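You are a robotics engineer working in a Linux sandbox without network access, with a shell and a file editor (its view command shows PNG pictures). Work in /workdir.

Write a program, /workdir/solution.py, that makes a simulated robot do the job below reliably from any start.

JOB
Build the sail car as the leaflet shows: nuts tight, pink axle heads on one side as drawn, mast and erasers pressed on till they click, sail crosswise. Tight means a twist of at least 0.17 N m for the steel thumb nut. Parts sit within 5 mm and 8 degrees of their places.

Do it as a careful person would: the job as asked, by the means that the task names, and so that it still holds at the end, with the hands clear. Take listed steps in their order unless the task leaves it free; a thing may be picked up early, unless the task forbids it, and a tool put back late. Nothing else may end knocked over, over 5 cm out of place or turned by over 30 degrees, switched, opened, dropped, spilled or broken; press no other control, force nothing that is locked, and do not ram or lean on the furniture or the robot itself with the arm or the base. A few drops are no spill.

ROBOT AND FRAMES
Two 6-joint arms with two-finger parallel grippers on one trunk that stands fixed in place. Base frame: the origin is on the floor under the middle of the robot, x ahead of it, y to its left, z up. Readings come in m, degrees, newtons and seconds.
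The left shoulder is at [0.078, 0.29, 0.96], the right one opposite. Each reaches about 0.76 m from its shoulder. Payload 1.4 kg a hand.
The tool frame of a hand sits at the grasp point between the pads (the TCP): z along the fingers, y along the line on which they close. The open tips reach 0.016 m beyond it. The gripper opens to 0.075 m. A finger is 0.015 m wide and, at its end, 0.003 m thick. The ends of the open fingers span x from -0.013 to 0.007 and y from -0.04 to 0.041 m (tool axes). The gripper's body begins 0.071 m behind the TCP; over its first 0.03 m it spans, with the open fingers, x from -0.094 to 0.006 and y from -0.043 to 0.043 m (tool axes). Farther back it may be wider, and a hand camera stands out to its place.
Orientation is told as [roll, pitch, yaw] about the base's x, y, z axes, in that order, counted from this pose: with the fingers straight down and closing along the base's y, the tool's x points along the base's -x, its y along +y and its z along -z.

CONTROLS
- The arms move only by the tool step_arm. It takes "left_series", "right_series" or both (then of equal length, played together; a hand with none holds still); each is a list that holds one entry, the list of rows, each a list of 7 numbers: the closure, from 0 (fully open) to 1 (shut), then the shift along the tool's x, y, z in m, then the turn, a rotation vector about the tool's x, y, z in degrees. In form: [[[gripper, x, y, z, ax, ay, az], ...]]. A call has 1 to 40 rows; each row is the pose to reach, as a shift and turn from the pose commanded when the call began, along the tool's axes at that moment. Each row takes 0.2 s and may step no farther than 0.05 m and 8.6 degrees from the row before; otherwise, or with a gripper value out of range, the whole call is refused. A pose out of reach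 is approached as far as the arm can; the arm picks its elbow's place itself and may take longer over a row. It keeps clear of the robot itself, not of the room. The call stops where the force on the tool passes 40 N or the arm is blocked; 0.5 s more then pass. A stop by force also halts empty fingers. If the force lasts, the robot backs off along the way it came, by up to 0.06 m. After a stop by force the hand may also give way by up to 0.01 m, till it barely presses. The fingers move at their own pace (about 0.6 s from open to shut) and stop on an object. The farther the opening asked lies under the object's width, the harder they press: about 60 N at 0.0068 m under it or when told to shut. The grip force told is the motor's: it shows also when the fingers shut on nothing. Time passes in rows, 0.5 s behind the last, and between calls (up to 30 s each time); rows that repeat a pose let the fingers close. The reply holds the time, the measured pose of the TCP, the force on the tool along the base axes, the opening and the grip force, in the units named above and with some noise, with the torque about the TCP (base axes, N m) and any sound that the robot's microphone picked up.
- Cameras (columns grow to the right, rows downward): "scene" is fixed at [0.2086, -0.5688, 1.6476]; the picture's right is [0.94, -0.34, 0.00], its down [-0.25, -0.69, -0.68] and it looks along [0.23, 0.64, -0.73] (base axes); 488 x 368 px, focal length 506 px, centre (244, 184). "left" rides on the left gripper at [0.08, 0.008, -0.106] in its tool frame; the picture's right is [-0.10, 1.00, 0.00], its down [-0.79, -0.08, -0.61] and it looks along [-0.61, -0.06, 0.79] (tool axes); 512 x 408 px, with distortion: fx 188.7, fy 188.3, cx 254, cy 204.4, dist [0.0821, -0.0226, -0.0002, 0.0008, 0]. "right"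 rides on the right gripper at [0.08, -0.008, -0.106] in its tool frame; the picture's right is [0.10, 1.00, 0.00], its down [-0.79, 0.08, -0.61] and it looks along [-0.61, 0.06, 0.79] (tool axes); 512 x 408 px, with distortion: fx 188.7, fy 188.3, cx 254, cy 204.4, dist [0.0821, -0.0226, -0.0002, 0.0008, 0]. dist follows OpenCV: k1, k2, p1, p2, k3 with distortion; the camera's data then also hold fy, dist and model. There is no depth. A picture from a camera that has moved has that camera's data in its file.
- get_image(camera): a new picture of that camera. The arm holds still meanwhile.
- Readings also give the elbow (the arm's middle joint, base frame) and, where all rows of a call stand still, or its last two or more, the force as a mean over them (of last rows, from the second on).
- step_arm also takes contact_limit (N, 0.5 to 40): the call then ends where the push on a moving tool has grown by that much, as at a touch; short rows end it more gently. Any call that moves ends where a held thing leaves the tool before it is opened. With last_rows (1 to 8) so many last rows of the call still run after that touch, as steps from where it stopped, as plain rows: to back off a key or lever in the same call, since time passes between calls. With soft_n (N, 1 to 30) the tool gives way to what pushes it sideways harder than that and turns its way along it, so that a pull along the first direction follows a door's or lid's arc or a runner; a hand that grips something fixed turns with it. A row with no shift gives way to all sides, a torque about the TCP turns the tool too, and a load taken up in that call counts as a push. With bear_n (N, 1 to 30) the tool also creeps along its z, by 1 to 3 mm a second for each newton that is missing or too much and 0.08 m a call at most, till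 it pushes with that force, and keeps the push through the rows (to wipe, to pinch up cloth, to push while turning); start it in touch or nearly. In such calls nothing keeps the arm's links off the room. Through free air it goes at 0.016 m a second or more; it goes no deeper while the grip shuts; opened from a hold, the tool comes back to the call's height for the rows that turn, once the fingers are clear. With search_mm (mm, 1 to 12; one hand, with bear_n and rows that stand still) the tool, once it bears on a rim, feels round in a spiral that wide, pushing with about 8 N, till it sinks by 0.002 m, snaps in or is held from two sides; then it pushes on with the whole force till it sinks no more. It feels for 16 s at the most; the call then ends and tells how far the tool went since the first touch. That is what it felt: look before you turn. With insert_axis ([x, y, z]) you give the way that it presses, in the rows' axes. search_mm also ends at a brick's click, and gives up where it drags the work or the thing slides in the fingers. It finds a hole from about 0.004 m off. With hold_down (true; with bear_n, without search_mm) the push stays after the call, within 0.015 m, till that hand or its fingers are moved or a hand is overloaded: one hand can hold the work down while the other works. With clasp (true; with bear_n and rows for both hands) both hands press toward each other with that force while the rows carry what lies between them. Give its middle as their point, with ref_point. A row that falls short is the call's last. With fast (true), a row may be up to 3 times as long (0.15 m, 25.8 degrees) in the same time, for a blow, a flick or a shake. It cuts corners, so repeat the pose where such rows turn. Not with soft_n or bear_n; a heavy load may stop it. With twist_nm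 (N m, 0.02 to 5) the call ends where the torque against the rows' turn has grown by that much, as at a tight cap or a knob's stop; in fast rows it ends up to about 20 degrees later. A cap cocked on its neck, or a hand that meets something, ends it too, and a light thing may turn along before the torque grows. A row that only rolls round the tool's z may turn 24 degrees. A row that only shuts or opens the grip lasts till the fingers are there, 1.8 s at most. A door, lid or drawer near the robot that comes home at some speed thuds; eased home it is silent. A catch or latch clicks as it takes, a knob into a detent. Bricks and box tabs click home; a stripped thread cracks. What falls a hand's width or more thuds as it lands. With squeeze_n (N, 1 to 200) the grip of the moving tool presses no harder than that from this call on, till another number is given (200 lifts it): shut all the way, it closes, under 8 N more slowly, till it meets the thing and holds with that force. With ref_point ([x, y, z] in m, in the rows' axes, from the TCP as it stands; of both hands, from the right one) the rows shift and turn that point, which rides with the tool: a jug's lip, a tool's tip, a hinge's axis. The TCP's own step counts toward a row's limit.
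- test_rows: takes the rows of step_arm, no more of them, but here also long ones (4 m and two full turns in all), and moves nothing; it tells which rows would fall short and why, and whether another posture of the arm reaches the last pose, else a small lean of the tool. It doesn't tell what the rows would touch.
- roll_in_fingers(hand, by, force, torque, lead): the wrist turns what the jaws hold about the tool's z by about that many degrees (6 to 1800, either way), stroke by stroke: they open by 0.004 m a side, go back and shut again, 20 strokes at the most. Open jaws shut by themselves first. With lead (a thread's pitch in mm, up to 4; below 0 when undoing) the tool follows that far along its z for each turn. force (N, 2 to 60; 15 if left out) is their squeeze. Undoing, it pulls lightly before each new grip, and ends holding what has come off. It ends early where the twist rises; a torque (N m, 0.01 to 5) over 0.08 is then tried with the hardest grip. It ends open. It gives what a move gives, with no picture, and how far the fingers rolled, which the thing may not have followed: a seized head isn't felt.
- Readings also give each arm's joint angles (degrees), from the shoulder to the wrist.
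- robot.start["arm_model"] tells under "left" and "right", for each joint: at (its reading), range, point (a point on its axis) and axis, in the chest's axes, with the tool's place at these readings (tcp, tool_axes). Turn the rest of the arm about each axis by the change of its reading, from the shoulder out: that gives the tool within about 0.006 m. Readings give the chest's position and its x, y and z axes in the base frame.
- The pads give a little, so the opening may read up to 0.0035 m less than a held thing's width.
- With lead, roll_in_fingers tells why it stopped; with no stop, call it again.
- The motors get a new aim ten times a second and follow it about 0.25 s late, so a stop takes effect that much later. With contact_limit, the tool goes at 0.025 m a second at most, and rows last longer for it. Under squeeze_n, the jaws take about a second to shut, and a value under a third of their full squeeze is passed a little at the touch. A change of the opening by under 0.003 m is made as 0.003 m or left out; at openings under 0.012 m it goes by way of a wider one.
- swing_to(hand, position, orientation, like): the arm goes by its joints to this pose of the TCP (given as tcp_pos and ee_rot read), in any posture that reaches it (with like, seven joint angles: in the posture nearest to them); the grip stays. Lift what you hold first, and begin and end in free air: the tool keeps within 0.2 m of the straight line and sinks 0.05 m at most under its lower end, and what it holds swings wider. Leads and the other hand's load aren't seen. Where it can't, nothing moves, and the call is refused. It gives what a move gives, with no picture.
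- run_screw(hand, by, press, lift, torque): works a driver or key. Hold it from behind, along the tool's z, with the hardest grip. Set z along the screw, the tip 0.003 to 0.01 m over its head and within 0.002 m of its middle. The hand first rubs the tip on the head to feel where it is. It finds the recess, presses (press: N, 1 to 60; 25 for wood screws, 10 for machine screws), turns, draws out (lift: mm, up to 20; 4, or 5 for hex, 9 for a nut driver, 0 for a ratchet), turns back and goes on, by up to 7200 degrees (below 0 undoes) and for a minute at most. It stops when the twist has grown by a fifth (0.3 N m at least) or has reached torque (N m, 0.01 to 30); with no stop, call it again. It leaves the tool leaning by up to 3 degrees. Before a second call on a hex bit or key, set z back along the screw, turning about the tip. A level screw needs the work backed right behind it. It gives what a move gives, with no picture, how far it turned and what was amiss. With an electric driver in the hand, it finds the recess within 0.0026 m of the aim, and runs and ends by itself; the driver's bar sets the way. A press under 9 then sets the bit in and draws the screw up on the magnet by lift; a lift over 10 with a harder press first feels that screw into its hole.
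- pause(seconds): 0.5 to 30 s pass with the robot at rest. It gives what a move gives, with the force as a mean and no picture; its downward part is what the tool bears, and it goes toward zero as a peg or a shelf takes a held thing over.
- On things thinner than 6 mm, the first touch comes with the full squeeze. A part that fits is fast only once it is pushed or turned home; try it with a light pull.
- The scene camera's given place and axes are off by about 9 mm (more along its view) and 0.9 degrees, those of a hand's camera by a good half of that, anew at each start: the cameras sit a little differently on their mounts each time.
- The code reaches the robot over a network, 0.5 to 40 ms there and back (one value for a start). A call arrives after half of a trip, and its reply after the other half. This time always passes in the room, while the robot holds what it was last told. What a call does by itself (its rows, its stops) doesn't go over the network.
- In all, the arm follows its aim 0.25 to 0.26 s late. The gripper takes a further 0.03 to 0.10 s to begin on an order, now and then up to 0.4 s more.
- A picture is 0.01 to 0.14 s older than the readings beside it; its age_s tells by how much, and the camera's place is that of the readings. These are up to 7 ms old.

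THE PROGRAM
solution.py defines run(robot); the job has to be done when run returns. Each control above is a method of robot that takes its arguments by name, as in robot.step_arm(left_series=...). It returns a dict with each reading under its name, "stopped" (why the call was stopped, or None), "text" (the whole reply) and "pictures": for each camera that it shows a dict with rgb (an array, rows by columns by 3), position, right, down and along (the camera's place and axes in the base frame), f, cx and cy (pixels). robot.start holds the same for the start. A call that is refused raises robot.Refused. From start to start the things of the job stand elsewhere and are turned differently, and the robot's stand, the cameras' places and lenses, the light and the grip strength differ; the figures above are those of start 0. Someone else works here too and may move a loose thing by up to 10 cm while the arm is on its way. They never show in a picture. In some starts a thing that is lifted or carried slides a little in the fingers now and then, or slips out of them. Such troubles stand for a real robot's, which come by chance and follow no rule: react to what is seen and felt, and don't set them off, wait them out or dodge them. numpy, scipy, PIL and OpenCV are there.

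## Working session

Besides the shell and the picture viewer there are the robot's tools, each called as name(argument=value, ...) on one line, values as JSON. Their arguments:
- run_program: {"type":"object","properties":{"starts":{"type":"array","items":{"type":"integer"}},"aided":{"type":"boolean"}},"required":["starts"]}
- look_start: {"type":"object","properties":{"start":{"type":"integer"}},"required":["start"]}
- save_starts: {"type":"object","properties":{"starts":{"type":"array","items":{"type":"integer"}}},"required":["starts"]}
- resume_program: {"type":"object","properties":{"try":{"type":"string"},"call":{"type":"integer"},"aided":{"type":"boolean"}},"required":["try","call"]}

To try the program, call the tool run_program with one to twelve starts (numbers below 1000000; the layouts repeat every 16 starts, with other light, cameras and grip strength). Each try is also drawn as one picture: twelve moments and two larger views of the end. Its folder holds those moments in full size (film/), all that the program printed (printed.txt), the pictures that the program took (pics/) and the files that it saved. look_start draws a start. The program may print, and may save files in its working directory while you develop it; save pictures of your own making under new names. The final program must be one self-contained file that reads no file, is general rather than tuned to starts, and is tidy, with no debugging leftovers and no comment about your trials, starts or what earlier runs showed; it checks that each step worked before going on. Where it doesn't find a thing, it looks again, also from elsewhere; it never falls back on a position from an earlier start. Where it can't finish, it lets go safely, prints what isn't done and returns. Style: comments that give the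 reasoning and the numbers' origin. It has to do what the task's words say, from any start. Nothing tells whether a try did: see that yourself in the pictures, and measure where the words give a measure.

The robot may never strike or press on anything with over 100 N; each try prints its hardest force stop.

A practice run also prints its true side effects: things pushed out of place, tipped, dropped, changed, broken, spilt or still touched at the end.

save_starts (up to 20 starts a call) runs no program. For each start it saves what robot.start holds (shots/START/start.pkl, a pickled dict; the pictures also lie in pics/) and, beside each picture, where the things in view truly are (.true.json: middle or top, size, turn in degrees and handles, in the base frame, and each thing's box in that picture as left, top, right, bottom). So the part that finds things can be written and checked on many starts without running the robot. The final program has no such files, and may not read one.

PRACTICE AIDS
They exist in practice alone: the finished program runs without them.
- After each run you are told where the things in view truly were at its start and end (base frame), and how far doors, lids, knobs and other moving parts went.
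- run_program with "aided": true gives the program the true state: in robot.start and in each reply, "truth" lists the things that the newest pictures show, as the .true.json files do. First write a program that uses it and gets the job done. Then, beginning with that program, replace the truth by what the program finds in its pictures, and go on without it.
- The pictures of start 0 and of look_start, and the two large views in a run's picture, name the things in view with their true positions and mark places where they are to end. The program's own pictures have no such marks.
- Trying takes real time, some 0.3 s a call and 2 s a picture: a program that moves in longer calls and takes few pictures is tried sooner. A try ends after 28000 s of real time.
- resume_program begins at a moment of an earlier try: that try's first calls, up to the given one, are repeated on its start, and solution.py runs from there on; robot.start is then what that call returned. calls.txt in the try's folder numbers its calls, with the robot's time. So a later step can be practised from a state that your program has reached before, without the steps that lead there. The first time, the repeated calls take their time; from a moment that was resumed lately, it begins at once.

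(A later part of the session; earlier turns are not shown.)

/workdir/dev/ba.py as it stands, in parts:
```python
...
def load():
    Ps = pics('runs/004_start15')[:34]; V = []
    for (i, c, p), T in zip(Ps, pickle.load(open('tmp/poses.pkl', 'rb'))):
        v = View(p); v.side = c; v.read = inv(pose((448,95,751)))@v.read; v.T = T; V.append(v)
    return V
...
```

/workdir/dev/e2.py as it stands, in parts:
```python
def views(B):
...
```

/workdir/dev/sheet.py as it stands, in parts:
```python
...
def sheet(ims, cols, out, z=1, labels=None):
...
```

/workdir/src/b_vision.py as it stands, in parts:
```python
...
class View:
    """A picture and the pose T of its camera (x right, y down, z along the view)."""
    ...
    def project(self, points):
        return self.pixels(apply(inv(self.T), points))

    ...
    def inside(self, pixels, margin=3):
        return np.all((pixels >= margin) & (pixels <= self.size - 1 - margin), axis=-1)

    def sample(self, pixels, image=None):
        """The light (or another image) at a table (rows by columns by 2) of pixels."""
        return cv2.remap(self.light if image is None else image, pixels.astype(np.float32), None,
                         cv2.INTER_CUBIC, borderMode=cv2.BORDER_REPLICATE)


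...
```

View /workdir/start0/pics/000_scene.png

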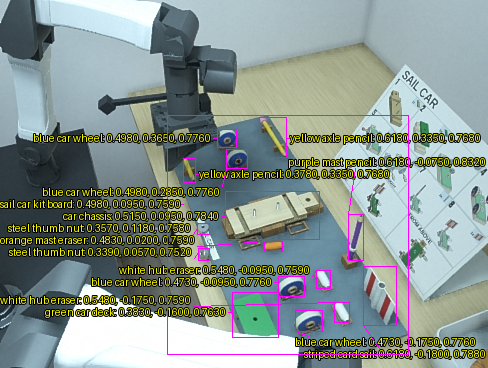

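View /workdir/runs/008_start0/look001l.jpg

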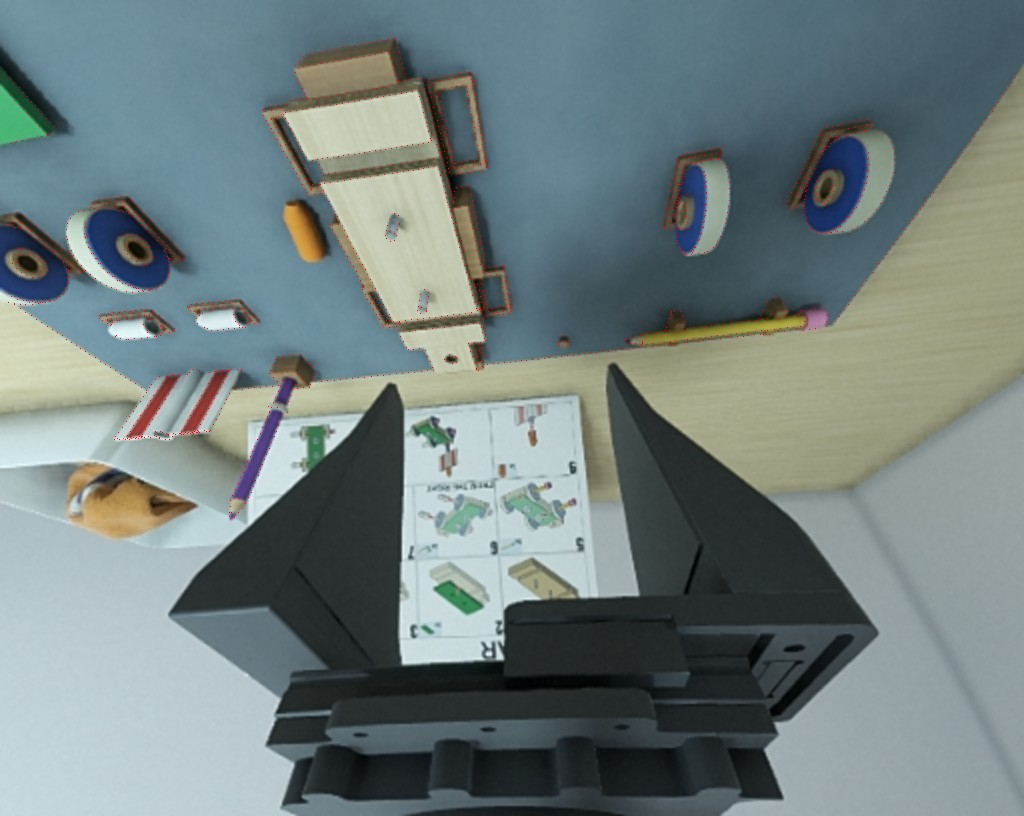

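View /workdir/runs/008_start0/look003r.jpg

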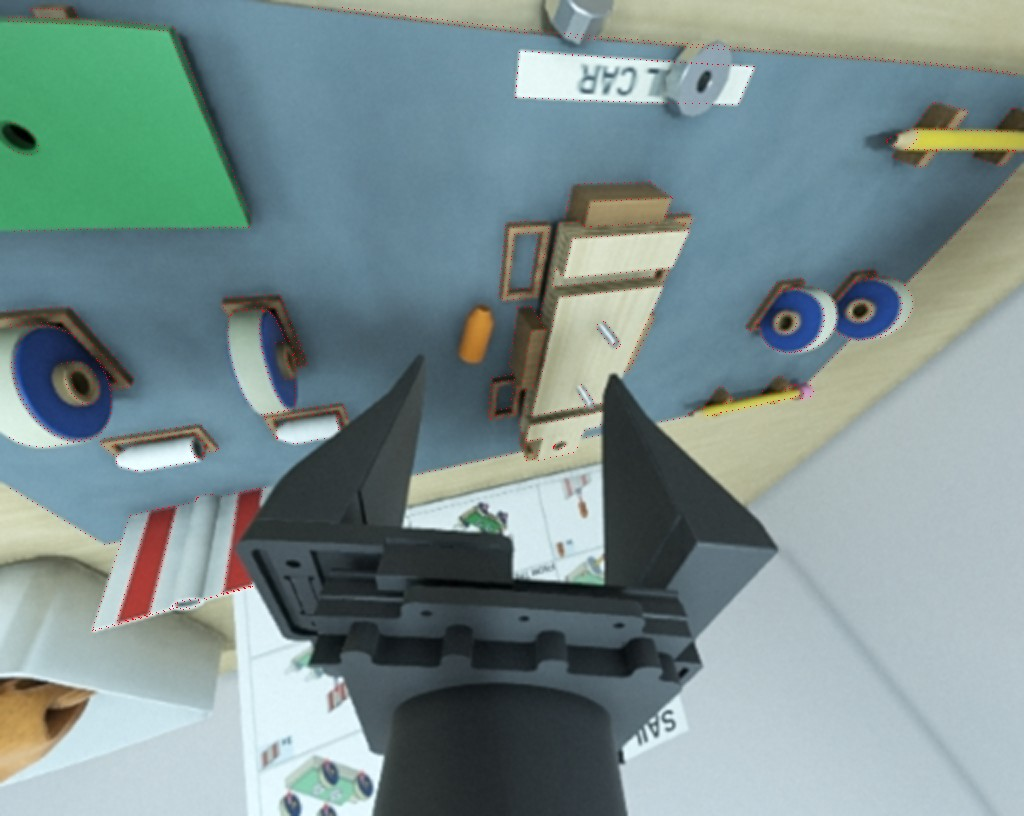

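run_program(starts=[2,5,6,14,12,9])

```text
start 2: the program ran to its end; ended at 24 s after 17 calls; force stops 0; side effects: none; picture: runs/009_start2/film.png
truly, at the start (base frame, m): yellow axle pencil middle [0.378, 0.335, 0.768], turned -13.0 degrees; blue car wheel middle [0.498, 0.285, 0.776], turned 0.0 degrees; blue car wheel middle [0.473, -0.095, 0.776], turned 0.0 degrees; yellow axle pencil middle [0.618, 0.335, 0.768], turned -13.0 degrees; blue car wheel middle [0.498, 0.365, 0.776], turned 0.0 degrees; blue car wheel middle [0.473, -0.175, 0.776], turned 0.0 degrees; green car deck middle [0.383, -0.16, 0.763], turned 0.0 degrees; striped card sail middle [0.618, -0.18, 0.788], turned -90.0 degrees; white hub eraser middle [0.548, -0.095, 0.759], turned 90.0 degrees; white hub eraser middle [0.548, -0.175, 0.759], turned 90.0 degrees; steel thumb nut middle [0.36, 0.063, 0.758], turned 178.0 degrees; steel thumb nut middle [0.338, 0.016, 0.75], turned -29.0 degrees; purple mast pencil middle [0.618, -0.075, 0.832], turned -90.0 degrees; orange mast eraser middle [0.551, 0.016, 0.759], turned 65.0 degrees; car chassis middle [0.515, 0.095, 0.784], turned -90.0 degrees; sail car kit board middle [0.498, 0.095, 0.759], turned -90.0 degrees
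truly, at the end (base frame, m): yellow axle pencil middle [0.378, 0.335, 0.768], turned -13.0 degrees; blue car wheel middle [0.498, 0.285, 0.776], turned 0.0 degrees; blue car wheel middle [0.473, -0.095, 0.776], turned 0.0 degrees; yellow axle pencil middle [0.618, 0.335, 0.768], turned -13.0 degrees; blue car wheel middle [0.498, 0.365, 0.776], turned 0.0 degrees; blue car wheel middle [0.473, -0.175, 0.776], turned 0.0 degrees; green car deck middle [0.383, -0.16, 0.763], turned 0.0 degrees; striped card sail middle [0.618, -0.18, 0.788], turned -90.0 degrees; white hub eraser middle [0.548, -0.095, 0.759], turned 90.0 degrees; white hub eraser middle [0.548, -0.175, 0.759], turned 90.0 degrees; steel thumb nut middle [0.36, 0.063, 0.758], turned 178.0 degrees; purple mast pencil middle [0.618, -0.075, 0.832], turned -90.0 degrees; orange mast eraser middle [0.551, 0.016, 0.759], turned 65.0 degrees; car chassis middle [0.515, 0.095, 0.784], turned -90.0 degrees; sail car kit board middle [0.498, 0.095, 0.759], turned -90.0 degrees; sail car leaflet middle [0.814, 0.132, 0.873], turned -81.0 degrees
L1 #4 l 0.83 n2313 x[ 7.2 17.3 -2.2 -1.2 -0.2  2. ]
L2 #6 r 0.78 n2556 x[-3.  13.5  6.2 -0.6  1.5  3.1]
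[ 495.   114.9 -208.8] 1.389413942
left [  84.44   11.41 -118.29] [ 0.04 -0.26  0.39  0.18  1.37 -1.32  0.   -0.01  0.03  0.01 -0.    0.   -6.61 11.1  -0.1   0.01 -0.02 -0.6   0.    0.01  0.   -0.   -0.01  0.01]
right [  74.36  -12.25 -104.15] [-0.33  0.21 -0.17  0.84 -1.64  2.18  0.    0.01 -0.01  0.04 -0.01 -0.    9.31 11.79  0.54 -0.    0.05 -0.53 -0.01  0.01 -0.   -0.    0.01  0.01]
L3 #9 r 0.75 n2986 x[ 0.7 -1.4 -0.2  0.4 -0.2 -0.1]
L4 #12 l 0.80 n1949 x[-3.5  4.6  1.6  0.2 -0.5 -0.5]
L5 #14 l 0.69 n1713 x[-0.5 -1.7 -0.4  0.  -0.1  0.2]
L6 #17 r 0.78 n1848 x[ 0.4  1.4  0.9 -0.2  0.2  0. ]
2.7098103940000002

start 5: the program ran to its end; ended at 23 s after 17 calls; force stops 0; side effects: none; picture: runs/009_start5/film.png
truly, at the start (base frame, m): yellow axle pencil middle [0.328, 0.285, 0.768], turned -13.0 degrees; blue car wheel middle [0.448, 0.235, 0.776], turned 0.0 degrees; blue car wheel middle [0.423, -0.145, 0.776], turned 0.0 degrees; yellow axle pencil middle [0.568, 0.285, 0.768], turned -13.0 degrees; blue car wheel middle [0.448, 0.315, 0.776], turned 0.0 degrees; blue car wheel middle [0.423, -0.225, 0.776], turned 0.0 degrees; green car deck middle [0.333, -0.21, 0.763], turned 0.0 degrees; striped card sail middle [0.568, -0.23, 0.788], turned -90.0 degrees; white hub eraser middle [0.498, -0.145, 0.759], turned 90.0 degrees; white hub eraser middle [0.498, -0.225, 0.759], turned 90.0 degrees; steel thumb nut middle [0.289, 0.142, 0.751], turned -139.0 degrees; steel thumb nut middle [0.303, -0.071, 0.758], turned -99.0 degrees; purple mast pencil middle [0.568, -0.125, 0.832], turned -90.0 degrees; orange mast eraser middle [0.361, -0.028, 0.759], turned 3.0 degrees; car chassis middle [0.465, 0.045, 0.784], turned -90.0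 degrees; sail car kit board middle [0.448, 0.045, 0.759], turned -90.0 degrees
truly, at the end (base frame, m): yellow axle pencil middle [0.328, 0.285, 0.768], turned -13.0 degrees; blue car wheel middle [0.448, 0.235, 0.776], turned 0.0 degrees; blue car wheel middle [0.423, -0.145, 0.776], turned 0.0 degrees; yellow axle pencil middle [0.568, 0.285, 0.768], turned -13.0 degrees; blue car wheel middle [0.448, 0.315, 0.776], turned 0.0 degrees; blue car wheel middle [0.423, -0.225, 0.776], turned 0.0 degrees; green car deck middle [0.333, -0.21, 0.763], turned 0.0 degrees; striped card sail middle [0.568, -0.23, 0.788], turned -90.0 degrees; white hub eraser middle [0.498, -0.145, 0.759], turned 90.0 degrees; white hub eraser middle [0.498, -0.225, 0.759], turned 90.0 degrees; steel thumb nut middle [0.289, 0.142, 0.751], turned -139.0 degrees; steel thumb nut middle [0.303, -0.071, 0.758], turned -99.0 degrees; purple mast pencil middle [0.568, -0.125, 0.832], turned -90.0 degrees; orange mast eraser middle [0.361, -0.028, 0.759], turned 3.0 degrees; car chassis middle [0.465, 0.045, 0.784], turned -90.0 degrees; sail car kit board middle [0.448, 0.045, 0.759], turned -90.0 degrees
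L1 #4 l 0.85 n2528 x[  8.7 -12.3  -6.2   0.6  -3.6  -0.9]
L2 #6 r 0.84 n2580 x[  8.  -11.2  -2.    1.3   1.9   1.9]
[ 440.02   39.82 -209.1 ] 1.347820375
left [  78.13    9.05 -103.9 ] [  0.88  -0.26  -0.03  -2.88   1.39   0.64   0.    -0.01  -0.    -0.08  -0.01   0.   -18.97  -3.18  -1.62  -0.01  -0.09   0.5    0.02  -0.     0.02   0.    -0.03  -0.  ]
right [  81.8   -11.59 -103.79] [-0.55 -0.05  0.57  1.72  0.1   0.6   0.   -0.    0.04  0.05  0.   -0.   -0.24 -3.73  0.68 -0.02  0.02 -0.12 -0.    0.   -0.01  0.01  0.01  0.  ]
L3 #9 r 0.83 n2865 x[-0.8 -0.6  0.6  0.2 -0.1  0.2]
L4 #12 l 0.80 n1981 x[ 0.5  1.6  0.6 -0.1 -0.1 -0.1]
L5 #14 l 0.78 n1689 x[ 1.  -2.3 -0.3  0.2  0.2  0.3]
L6 #17 r 0.83 n1851 x[ 0.6  0.3  0.2 -0.2  0.1 -0.1]
2.636082023

start 6: the program ran to its end; ended at 24 s after 17 calls; force stops 0; side effects: none; picture: runs/009_start6/film.png
truly, at the start (base frame, m): yellow axle pencil middle [0.328, 0.335, 0.768], turned -13.0 degrees; blue car wheel middle [0.448, 0.285, 0.776], turned 0.0 degrees; blue car wheel middle [0.423, -0.095, 0.776], turned 0.0 degrees; yellow axle pencil middle [0.568, 0.335, 0.768], turned -13.0 degrees; blue car wheel middle [0.448, 0.365, 0.776], turned 0.0 degrees; blue car wheel middle [0.423, -0.175, 0.776], turned 0.0 degrees; green car deck middle [0.333, -0.16, 0.763], turned 0.0 degrees; striped card sail middle [0.568, -0.18, 0.788], turned -90.0 degrees; white hub eraser middle [0.498, -0.095, 0.759], turned 90.0 degrees; white hub eraser middle [0.498, -0.175, 0.759], turned 90.0 degrees; steel thumb nut middle [0.317, 0.128, 0.758], turned 128.0 degrees; steel thumb nut middle [0.289, 0.064, 0.749], turned 180.0 degrees; purple mast pencil middle [0.568, -0.075, 0.832], turned -90.0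 degrees; orange mast eraser middle [0.523, 0.215, 0.759], turned 20.0 degrees; car chassis middle [0.465, 0.095, 0.784], turned -90.0 degrees; sail car kit board middle [0.448, 0.095, 0.759], turned -90.0 degrees
truly, at the end (base frame, m): yellow axle pencil middle [0.328, 0.335, 0.768], turned -13.0 degrees; blue car wheel middle [0.448, 0.285, 0.776], turned 0.0 degrees; blue car wheel middle [0.423, -0.095, 0.776], turned 0.0 degrees; yellow axle pencil middle [0.568, 0.335, 0.768], turned -13.0 degrees; blue car wheel middle [0.448, 0.365, 0.776], turned 0.0 degrees; blue car wheel middle [0.423, -0.175, 0.776], turned 0.0 degrees; green car deck middle [0.333, -0.16, 0.763], turned 0.0 degrees; striped card sail middle [0.568, -0.18, 0.788], turned -90.0 degrees; white hub eraser middle [0.498, -0.095, 0.759], turned 90.0 degrees; white hub eraser middle [0.498, -0.175, 0.759], turned 90.0 degrees; steel thumb nut middle [0.317, 0.128, 0.758], turned 128.0 degrees; steel thumb nut middle [0.289, 0.064, 0.749], turned 180.0 degrees; purple mast pencil middle [0.568, -0.075, 0.832], turned -90.0 degrees; orange mast eraser middle [0.523, 0.215, 0.759], turned 20.0 degrees; car chassis middle [0.465, 0.095, 0.784], turned -90.0 degrees; sail car kit board middle [0.448, 0.095, 0.759], turned -90.0 degrees
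L1 #4 l 0.83 n2674 x[ 10.1 -10.8   0.7  -0.7   1.3  -5.5]
L2 #6 r 0.87 n2432 x[ -0.4 -18.1  -0.7   1.6   0.7  -5.9]
[ 439.93   84.82 -208.9 ] 1.373598332
left [  81.94   14.04 -103.24] [ -1.01   0.07   0.37   0.73  -0.02   2.7    0.     0.     0.03   0.01   0.     0.    -7.96 -13.32   0.21   0.02   0.     1.83   0.    -0.01  -0.    -0.01   0.    -0.02]
right [  82.87   -5.54 -109.79] [  1.11  -0.04   0.38   0.68   2.16  -3.49   0.    -0.     0.03   0.03   0.01   0.     1.73 -12.15   0.21  -0.04  -0.01   1.65  -0.    -0.01  -0.     0.01  -0.    -0.02]
L3 #9 r 0.82 n2965 x[ 0.3 -0.6  0.5  0.3 -0.1  0.1]
L4 #12 l 0.82 n2049 x[-0.8  0.8  0.4 -0.1  0.  -0. ]
L5 #14 l 0.73 n1791 x[0.8 0.  0.6 0.2 0.1 0.2]
L6 #17 r 0.86 n1830 x[ 0.   0.9  0.1 -0.2  0.  -0.1]
2.6931784850000002

start 14: the program ran to its end; ended at 24 s after 17 calls; force stops 0; side effects: none; picture: runs/009_start14/film.png
truly, at the start (base frame, m): yellow axle pencil middle [0.328, 0.385, 0.768], turned -13.0 degrees; blue car wheel middle [0.448, 0.335, 0.776], turned 0.0 degrees; blue car wheel middle [0.423, -0.045, 0.776], turned 0.0 degrees; yellow axle pencil middle [0.568, 0.385, 0.768], turned -13.0 degrees; blue car wheel middle [0.448, 0.415, 0.776], turned 0.0 degrees; blue car wheel middle [0.423, -0.125, 0.776], turned 0.0 degrees; green car deck middle [0.333, -0.11, 0.763], turned 0.0 degrees; striped card sail middle [0.568, -0.13, 0.788], turned -90.0 degrees; white hub eraser middle [0.498, -0.045, 0.759], turned 90.0 degrees; white hub eraser middle [0.498, -0.125, 0.759], turned 90.0 degrees; steel thumb nut middle [0.289, 0.176, 0.751], turned -90.0 degrees; steel thumb nut middle [0.325, 0.085, 0.758], turned 7.0 degrees; purple mast pencil middle [0.568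, -0.025, 0.832], turned -90.0 degrees; orange mast eraser middle [0.333, 0.141, 0.759], turned 121.0 degrees; car chassis middle [0.465, 0.145, 0.784], turned -90.0 degrees; sail car kit board middle [0.448, 0.145, 0.759], turned -90.0 degrees
truly, at the end (base frame, m): yellow axle pencil middle [0.328, 0.385, 0.768], turned -13.0 degrees; blue car wheel middle [0.448, 0.335, 0.776], turned 0.0 degrees; blue car wheel middle [0.423, -0.045, 0.776], turned 0.0 degrees; yellow axle pencil middle [0.568, 0.385, 0.768], turned -13.0 degrees; blue car wheel middle [0.448, 0.415, 0.776], turned 0.0 degrees; blue car wheel middle [0.423, -0.125, 0.776], turned 0.0 degrees; green car deck middle [0.333, -0.11, 0.763], turned 0.0 degrees; striped card sail middle [0.568, -0.13, 0.788], turned -90.0 degrees; white hub eraser middle [0.498, -0.045, 0.759], turned 90.0 degrees; white hub eraser middle [0.498, -0.125, 0.759], turned 90.0 degrees; steel thumb nut middle [0.289, 0.176, 0.751], turned -90.0 degrees; steel thumb nut middle [0.325, 0.085, 0.758], turned 7.0 degrees; purple mast pencil middle [0.568, -0.025, 0.832], turned -90.0 degrees; orange mast eraser middle [0.333, 0.141, 0.759], turned 121.0 degrees; car chassis middle [0.465, 0.145, 0.784], turned -90.0 degrees; sail car kit board middle [0.448, 0.145, 0.759], turned -90.0 degrees
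L1 #4 l 0.79 n2690 x[ 7.1  0.8 -2.  -1.1 -2.4 -2.1]
L2 #6 r 0.75 n2595 x[-2.5  1.8  4.6  0.6 -1.  -4.8]
[ 445.06  149.82 -209.2 ] 1.336894666
left [  75.66    5.27 -107.92] [ -0.5   -0.21   0.    -2.02   0.96   0.82   0.    -0.01   0.    -0.03  -0.     0.   -15.61   0.14  -1.16  -0.01  -0.06   0.76   0.01  -0.     0.02  -0.01  -0.02  -0.  ]
right [  76.01   -8.03 -102.69] [ 1.3   0.21 -0.12 -0.56  2.11 -2.72  0.    0.01 -0.01 -0.03  0.01  0.    2.14  0.56 -0.27 -0.03 -0.03  0.95  0.   -0.    0.    0.01 -0.01 -0.02]
L3 #9 r 0.73 n2913 x[-0.1 -1.3 -0.2  0.5 -0.2  0.1]
L4 #12 l 0.78 n2517 x[-0.9 -0.5 -0.2 -0.1 -0.1  0.1]
L5 #14 l 0.65 n1720 x[ 2.   1.3 -0.4 -0.1  0.4  0.2]
L6 #17 r 0.80 n1980 x[ 0.6 -2.1 -0.6  0.2  0.1 -0.1]
2.6558133579999996

start 12: the program ran to its end; ended at 24 s after 17 calls; force stops 0; side effects: none; picture: runs/009_start12/film.png
truly, at the start (base frame, m): yellow axle pencil middle [0.378, 0.335, 0.768], turned -12.0 degrees; blue car wheel middle [0.498, 0.285, 0.776], turned 0.0 degrees; blue car wheel middle [0.473, -0.095, 0.776], turned 0.0 degrees; yellow axle pencil middle [0.618, 0.335, 0.768], turned -12.0 degrees; blue car wheel middle [0.498, 0.365, 0.776], turned 0.0 degrees; blue car wheel middle [0.473, -0.175, 0.776], turned 0.0 degrees; green car deck middle [0.383, -0.16, 0.763], turned 0.0 degrees; striped card sail middle [0.618, -0.18, 0.788], turned -90.0 degrees; white hub eraser middle [0.548, -0.095, 0.759], turned 90.0 degrees; white hub eraser middle [0.548, -0.175, 0.759], turned 90.0 degrees; steel thumb nut middle [0.377, 0.123, 0.758], turned -107.0 degrees; steel thumb nut middle [0.357, 0.022, 0.758], turned -78.0 degrees; purple mast pencil middle [0.618, -0.075, 0.832], turned -90.0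 degrees; orange mast eraser middle [0.582, -0.053, 0.759], turned 90.0 degrees; car chassis middle [0.515, 0.095, 0.784], turned -90.0 degrees; sail car kit board middle [0.498, 0.095, 0.759], turned -90.0 degrees
truly, at the end (base frame, m): yellow axle pencil middle [0.378, 0.335, 0.768], turned -12.0 degrees; blue car wheel middle [0.498, 0.285, 0.776], turned 0.0 degrees; blue car wheel middle [0.473, -0.095, 0.776], turned 0.0 degrees; yellow axle pencil middle [0.618, 0.335, 0.768], turned -12.0 degrees; blue car wheel middle [0.498, 0.365, 0.776], turned 0.0 degrees; blue car wheel middle [0.473, -0.175, 0.776], turned 0.0 degrees; green car deck middle [0.383, -0.16, 0.763], turned 0.0 degrees; striped card sail middle [0.618, -0.18, 0.788], turned -90.0 degrees; white hub eraser middle [0.548, -0.095, 0.759], turned 90.0 degrees; white hub eraser middle [0.548, -0.175, 0.759], turned 90.0 degrees; steel thumb nut middle [0.377, 0.123, 0.758], turned -107.0 degrees; steel thumb nut middle [0.357, 0.022, 0.758], turned -78.0 degrees; purple mast pencil middle [0.618, -0.075, 0.832], turned -90.0 degrees; orange mast eraser middle [0.582, -0.053, 0.759], turned 90.0 degrees; car chassis middle [0.515, 0.095, 0.784], turned -90.0 degrees; sail car kit board middle [0.498, 0.095, 0.759], turned -90.0 degrees
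L1 #4 l 0.84 n2439 x[11.6 -3.1 -3.2  0.8  0.   2.5]
L2 #6 r 0.85 n2313 x[19.1 -2.1 -9.3  0.3 -1.4  5.8]
[ 485.    89.9 -209. ] 1.406435578
left [  75.61    8.53 -109.92] [ 1.06 -0.16  0.31 -0.24 -0.28 -0.94  0.   -0.01  0.02 -0.01  0.   -0.   -9.12  3.07 -0.29 -0.01 -0.02 -0.6   0.01  0.    0.    0.   -0.01  0.01]
right [  74.63   -6.11 -110.43] [ -1.23  -0.36   0.47  -0.72  -0.47   2.8    0.    -0.02   0.04  -0.04  -0.    -0.   -20.77  -0.08  -0.59   0.04  -0.04  -2.22   0.01  -0.     0.    -0.01  -0.01   0.02]
L3 #9 r 0.79 n2342 x[ 0.2 -0.9  1.1  0.1  0.1  0. ]
L4 #12 l 0.80 n1877 x[ 0.8  3.4  0.5 -0.4  0.3 -0.4]
L5 #14 l 0.70 n1732 x[-0.1 -1.7 -0.   0.2  0.   0. ]
L6 #17 r 0.82 n1871 x[-0.5  0.3 -1.1 -0.2 -0.1 -0. ]
2.697757569

start 9: the program ran to its end; ended at 25 s after 17 calls; force stops 0; side effects: none; picture: runs/009_start9/film.png
truly, at the start (base frame, m): yellow axle pencil middle [0.378, 0.285, 0.768], turned -12.0 degrees; blue car wheel middle [0.498, 0.235, 0.776], turned 0.0 degrees; blue car wheel middle [0.473, -0.145, 0.776], turned 0.0 degrees; yellow axle pencil middle [0.618, 0.285, 0.768], turned -12.0 degrees; blue car wheel middle [0.498, 0.315, 0.776], turned 0.0 degrees; blue car wheel middle [0.473, -0.225, 0.776], turned 0.0 degrees; green car deck middle [0.383, -0.21, 0.763], turned 0.0 degrees; striped card sail middle [0.618, -0.23, 0.788], turned -90.0 degrees; white hub eraser middle [0.548, -0.145, 0.759], turned 90.0 degrees; white hub eraser middle [0.548, -0.225, 0.759], turned 90.0 degrees; steel thumb nut middle [0.361, 0.129, 0.758], turned -85.0 degrees; steel thumb nut middle [0.373, 0.01, 0.758], turned 128.0 degrees; purple mast pencil middle [0.618, -0.125, 0.832], turned -90.0 degrees; orange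 mast eraser middle [0.643, -0.022, 0.759], turned 156.0 degrees; car chassis middle [0.515, 0.045, 0.784], turned -90.0 degrees; sail car kit board middle [0.498, 0.045, 0.759], turned -90.0 degrees
truly, at the end (base frame, m): yellow axle pencil middle [0.378, 0.285, 0.768], turned -12.0 degrees; blue car wheel middle [0.498, 0.235, 0.776], turned 0.0 degrees; blue car wheel middle [0.473, -0.145, 0.776], turned 0.0 degrees; yellow axle pencil middle [0.618, 0.285, 0.768], turned -12.0 degrees; blue car wheel middle [0.498, 0.315, 0.776], turned 0.0 degrees; blue car wheel middle [0.473, -0.225, 0.776], turned 0.0 degrees; green car deck middle [0.383, -0.21, 0.763], turned 0.0 degrees; striped card sail middle [0.618, -0.23, 0.788], turned -90.0 degrees; white hub eraser middle [0.548, -0.145, 0.759], turned 90.0 degrees; white hub eraser middle [0.548, -0.225, 0.759], turned 90.0 degrees; steel thumb nut middle [0.361, 0.129, 0.758], turned -85.0 degrees; steel thumb nut middle [0.373, 0.01, 0.758], turned 128.0 degrees; purple mast pencil middle [0.618, -0.125, 0.832], turned -90.0 degrees; orange mast eraser middle [0.643, -0.022, 0.759], turned 156.0 degrees; car chassis middle [0.515, 0.045, 0.784], turned -90.0 degrees; sail car kit board middle [0.498, 0.045, 0.759], turned -90.0 degrees
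L1 #4 l 0.80 n2590 x[  4.2 -11.   -1.7  -3.3  -1.    1.5]
L2 #6 r 0.80 n2386 x[ -6.1 -13.4   4.    1.2   1.4  -3.4]
[ 495.12   39.8  -209.1 ] 1.400926716
left [  77.06   12.14 -102.41] [  1.13   0.03   0.03  -0.08   3.55  -0.82   0.     0.     0.    -0.    -0.01  -0.    -7.76 -11.02  -0.07   0.06  -0.04   0.47   0.    -0.01  -0.    -0.03  -0.01   0.01]
right [  82.21   -8.36 -110.95] [ 0.39  0.23  0.25  1.01  0.84 -2.02  0.    0.01  0.02  0.05  0.    0.    6.81 -8.62  0.43 -0.02  0.02  1.31 -0.01 -0.   -0.01  0.01  0.01 -0.01]
L3 #9 r 0.78 n2476 x[-0.4 -0.7 -0.4  0.4 -0.1 -0. ]
L4 #12 l 0.79 n1981 x[-2.3  2.1  0.6 -0.2 -0.3 -0.1]
L5 #14 l 0.77 n1689 x[ 1.1  0.3 -0.5 -0.1 -0.   0.1]
L6 #17 r 0.83 n1837 x[ 1.6 -1.8  0.7 -0.1  0.3 -0.1]
2.66236838
```

```bash
cd /workdir && cat dev/sheet.py && python -c "
import cv2, numpy as np, glob, pickle
ims=[]
for s in range(16):
    d=pickle.load(open(f'shots/{s}/start.pkl','rb'))
    im=np.array(d['pictures']['scene']['rgb'])[...,::-1].copy()
    cv2.putText(im,str(s),(5,25),0,0.8,(0,0,255),2)
    ims.append(im)
cv2.imwrite('tmp/sc.jpg', np.vstack([np.hstack(ims[i:i+4]) for i in range(0,16,4)]), [1,85])
"
```

```text
import sys, pickle, numpy as np, cv2
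from PIL import Image
def pics(run):
    log=pickle.load(open(f'{run}/log.pkl','rb'))
    return [(i,k['camera'],o['pictures'][k['camera']]) for i,(n,k,o) in enumerate(log) if n=='get_image']
def sheet(ims, cols, out, z=1, labels=None):
    ims=[cv2.resize(np.ascontiguousarray(i),None,fx=z,fy=z,interpolation=cv2.INTER_CUBIC) for i in ims]
    h=max(i.shape[0] for i in ims); w=max(i.shape[1] for i in ims)
    rows=-(-len(ims)//cols); m=np.zeros((rows*h,cols*w,3),np.uint8)
    for n,i in enumerate(ims):
        if labels: cv2.putText(i,str(labels[n]),(4,16),0,0.55,(255,255,0),2)
        m[n//cols*h:n//cols*h+i.shape[0],n%cols*w:n%cols*w+i.shape[1]]=i
    Image.fromarray(m).save(out)
```

View /workdir/tmp/sc.jpg

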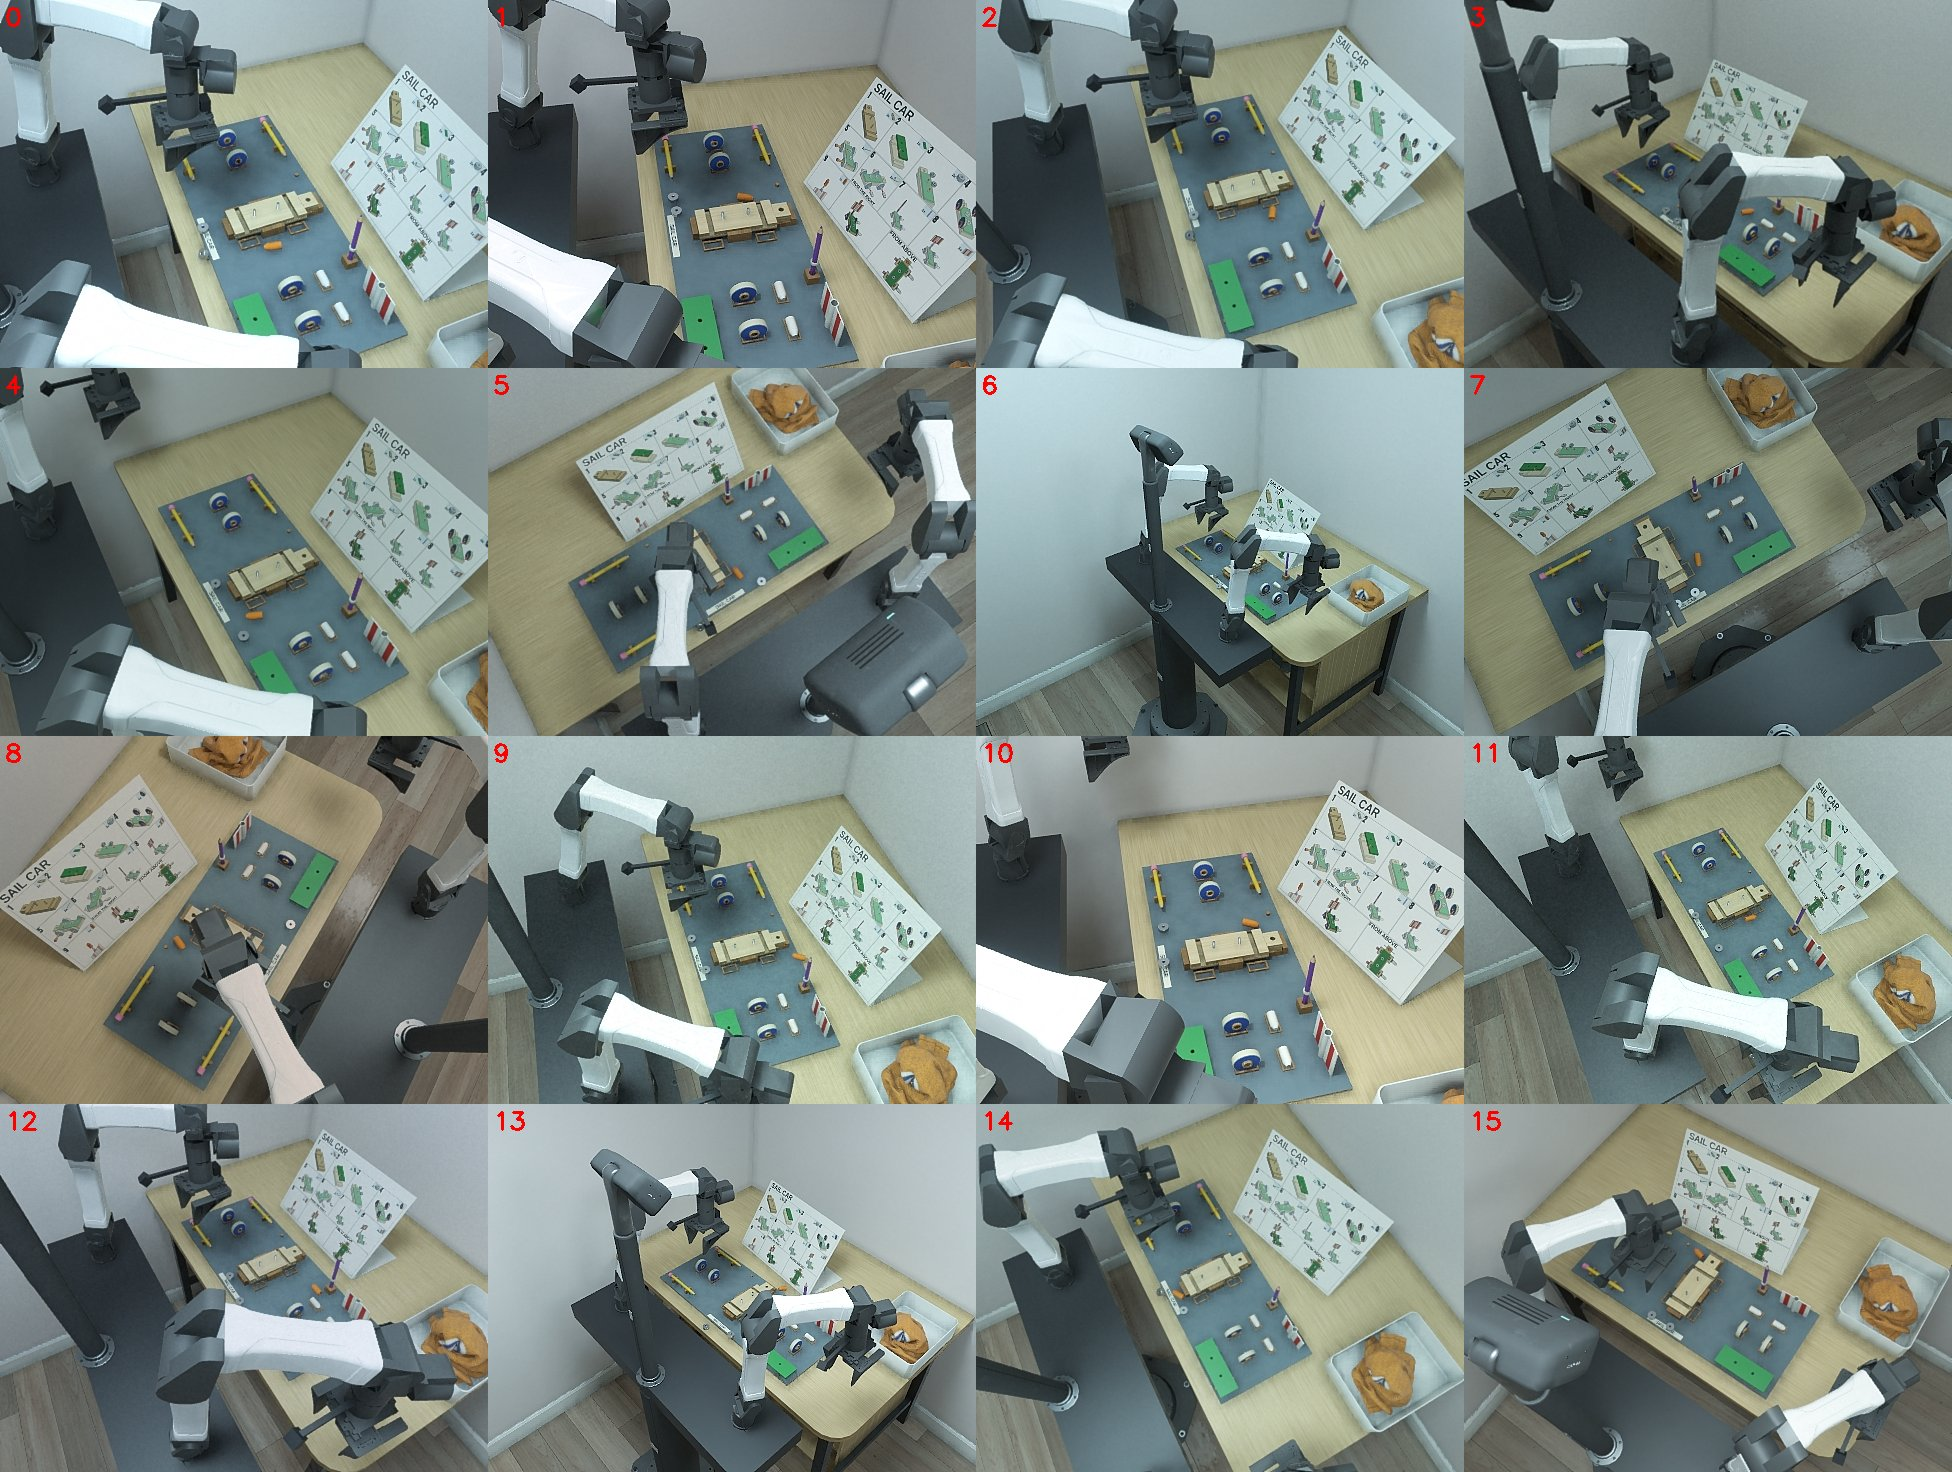

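```bash
cd /workdir && cat > dev/lib.py <<'EOF'
import glob, pickle, sys, time
for _f in sorted(glob.glob('/workdir/src/[a-i]_*.py')): exec(compile(open(_f).read(), _f, 'exec'))
np.set_printoptions(precision=2, suppress=True, linewidth=170)
CENTRE={0:(.498,.095),2:(.498,.095),3:(.498,.095),12:(.498,.095),1:(.498,.045),7:(.498,.045),9:(.498,.045),10:(.498,.045),4:(.498,-.005),11:(.498,-.005),5:(.448,.045),6:(.448,.095),13:(.448,.095),15:(.448,.095),8:(.448,-.005),14:(.448,.145)}
EOF
cat > dev/t4.py <<'EOF'
exec(open('/workdir/dev/lib.py').read())
ims=[]
for s in (5,7,8,14,15,9):
    d=pickle.load(open(f'shots/{s}/start.pkl','rb')); v=View(d['pictures']['scene'])
    c=np.array(CENTRE[s])*1000
    for z,(x0,x1,y0,y1) in ((955,(-200,300,-500,500)),(840,(c[0]-100,c[0]+400,c[1]-800,c[1]+200))):
        g=np.dstack(np.broadcast_arrays(np.arange(x1,x0,-2.)[:,None], np.arange(y1,y0,-2.), z))
        im=v.sample(v.project(g), v.rgb).clip(0,255).astype(np.uint8)
        im[::50]=(255,0,0); im[:,::50]=(255,0,0); ims.append(im[...,::-1])
cv2.imwrite('tmp/a.jpg', np.vstack([np.hstack(ims[i:i+4]) for i in range(0,12,4)]))
EOF
python dev/t4.py
```

```text
(no output)
```

View /workdir/tmp/a.jpg

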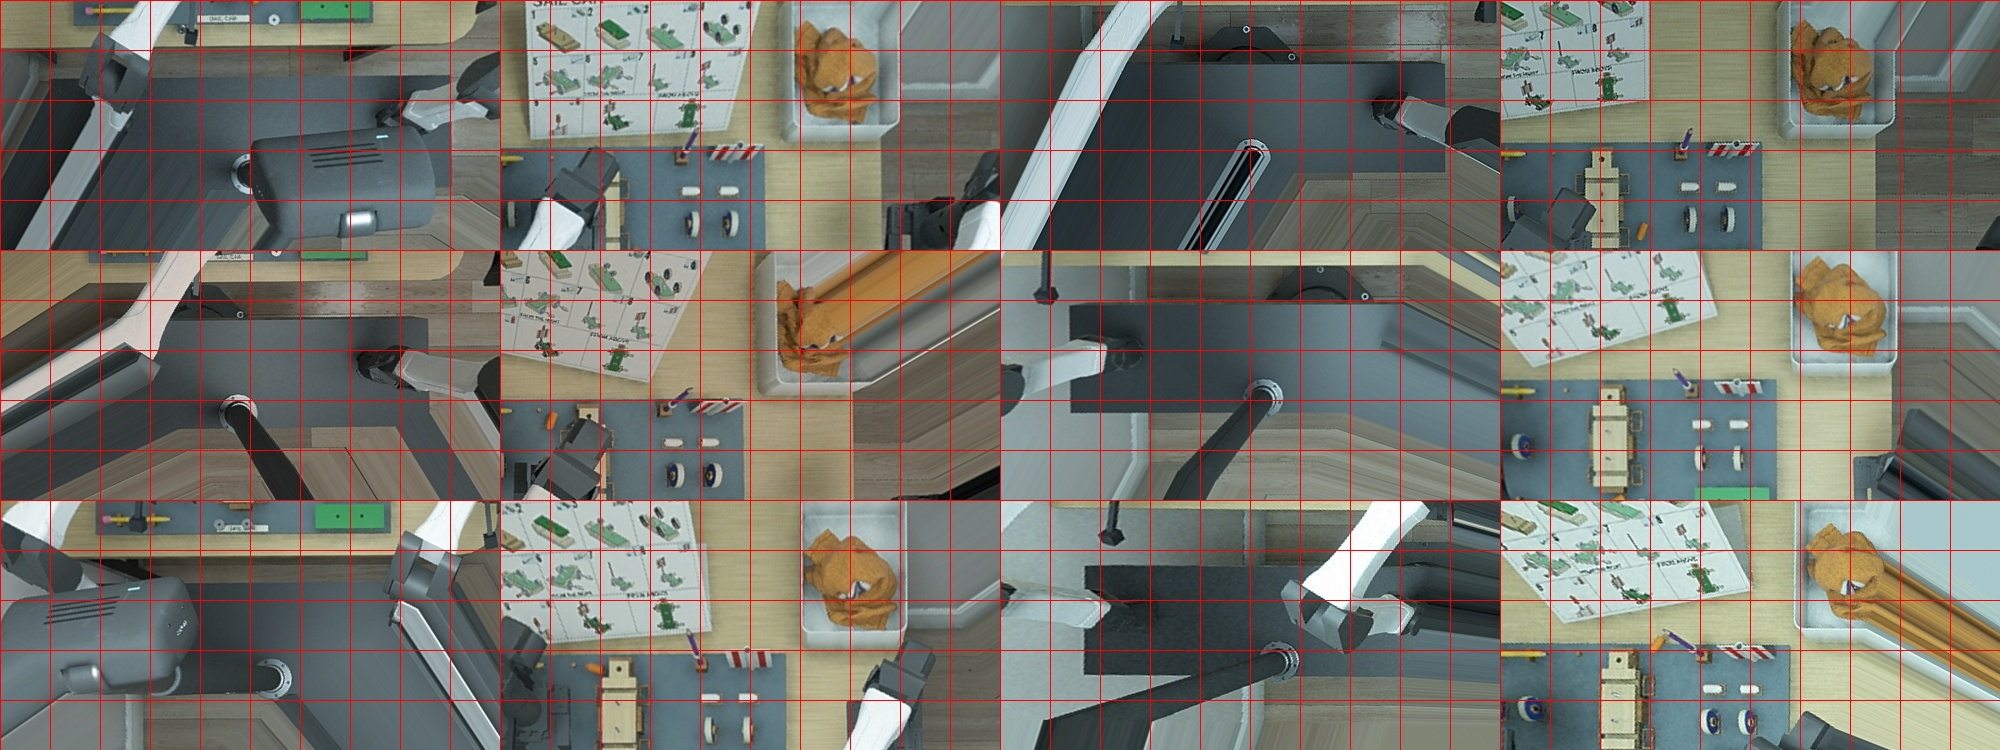

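```bash
cd /workdir && sed -i 's/(955,/(890,/; s/(840,/(830,/' dev/t4.py && python dev/t4.py && python -c "
import cv2; im=cv2.imread('tmp/a.jpg'); cv2.imwrite('tmp/a.jpg', cv2.resize(im,None,fx=0.75,fy=0.75,interpolation=cv2.INTER_AREA))"
```

```text
(no output)
```

View /workdir/tmp/a.jpg

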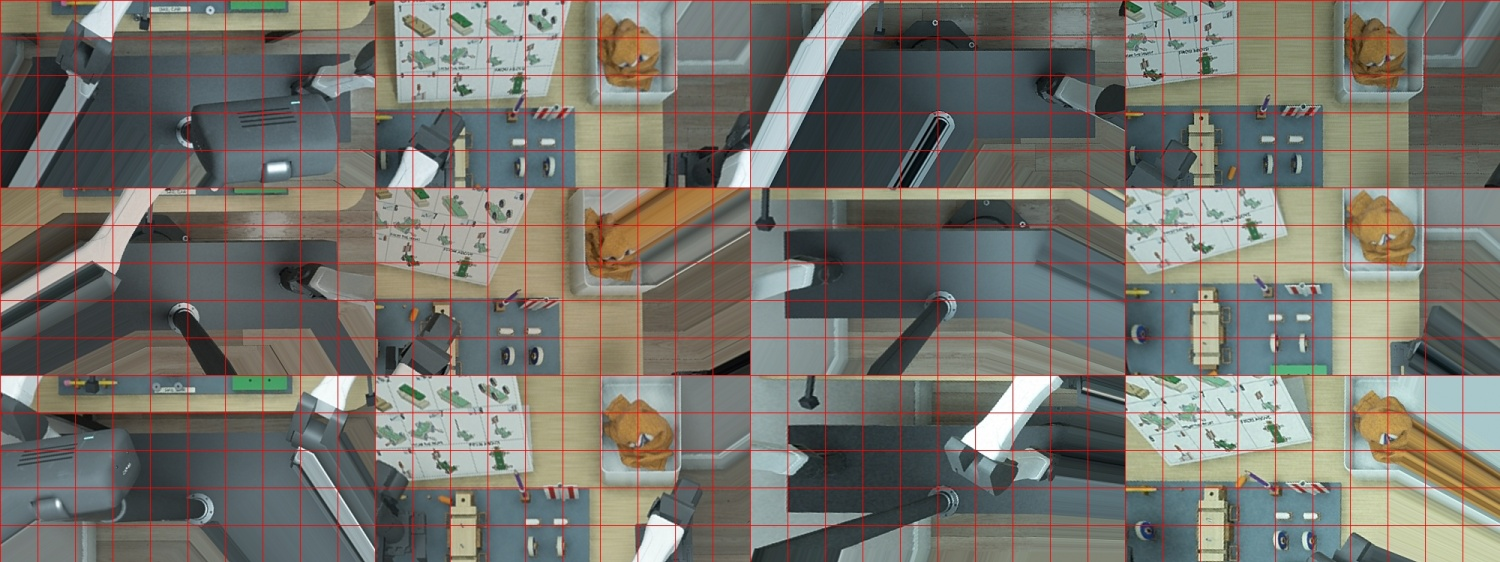

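```bash
cd /workdir && cat shots/0/pics/000_scene.true.json | head -c 900; echo; cat >> dev/lib.py <<'EOF'
import json
def truth(s, name):
    out=[]
    for cam in ('scene','left','right'):
        for t in json.load(open(f'/workdir/shots/{s%16}/pics/000_{cam}.true.json')):
            if name in t['name'] and not any(np.allclose(t['middle'],o['middle'],atol=0.002) for o in out): out.append(t)
    return out
def board_of(s, p): return (np.array(p)-np.r_[CENTRE[s%16],.751])*1000
def runviews(run):
    log=pickle.load(open(f'{run}/log.pkl','rb'))
    ps=[o['pictures'][k['camera']] for n,k,o in log if n=='get_image'][-4:]
    out=[]
    for p,(n,T,A) in zip(ps,pickle.load(open(f'{run}/views.pkl','rb'))):
        v=View(p); v.T=T; out.append((n,v,A))
    return out
EOF
cat > dev/t4.py <<'EOF'
exec(open('/workdir/dev/lib.py').read())
exec(open('/workdir/dev/sheet.py').read())
ims=[];L=[]
for run in sorted(glob.glob('runs/00[89]*')):
    s=int(run.split('start')[1])
    for t in truth(s,'nut'):
        p=board_of(s,t['middle'])
        for n,v,A in runviews(run)[:2]:
            c=v.project(p)
            if v.inside(c,0):
                ims.append(cv2.getRectSubPix(v.rgb.astype(np.uint8),(80,80),tuple(map(float,c)))); L.append('%d %d %d %d'%(s,*p))
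sheet(ims,8,'tmp/a.png',2.5,L)
EOF
python dev/t4.py
```

```text
{"time_s": 0.0, "things": [{"name": "yellow axle pencil", "centre": [0.378, 0.335, 0.768], "size": [0.017, 0.017, 0.16], "yaw": -13.0, "tilt": 90, "foot_top_z": [0.76, 0.776], "box": [183, 158, 195, 182]}, {"name": "blue car wheel", "centre": [0.498, 0.285, 0.776], "size": [0.051, 0.051, 0.022], "yaw": 0.0, "tilt": 90, "foot_top_z": [0.751, 0.802], "box": [226, 149, 247, 168]}, {"name": "blue car wheel", "centre": [0.473, -0.095, 0.776], "size": [0.051, 0.051, 0.022], "yaw": 0.0, "tilt": 90, "foot_top_z": [0.751, 0.802], "box": [278, 276, 304, 296]}, {"name": "yellow axle pencil", "centre": [0.618, 0.335, 0.768], "size": [0.017, 0.017, 0.16], "yaw": -13.0, "tilt": 90, "foot_top_z": [0.76, 0.776], "box": [259, 117, 286, 157]}, {"name": "blue car wheel", "centre": [0.498, 0.365, 0.776], "size": [0.051, 0.051, 0.022], "yaw": 0.0, "tilt": 90, "foot_top_z": [0.751, 0.802], "box": [217, 129, 2Traceback (most recent call last):
  File "/workdir/dev/t4.py", line 6, in <module>
    for t in truth(s,'nut'):
             ~~~~~^^^^^^^^^
  File "<string>", line 10, in truth
TypeError: string indices must be integers, not 'str'
```

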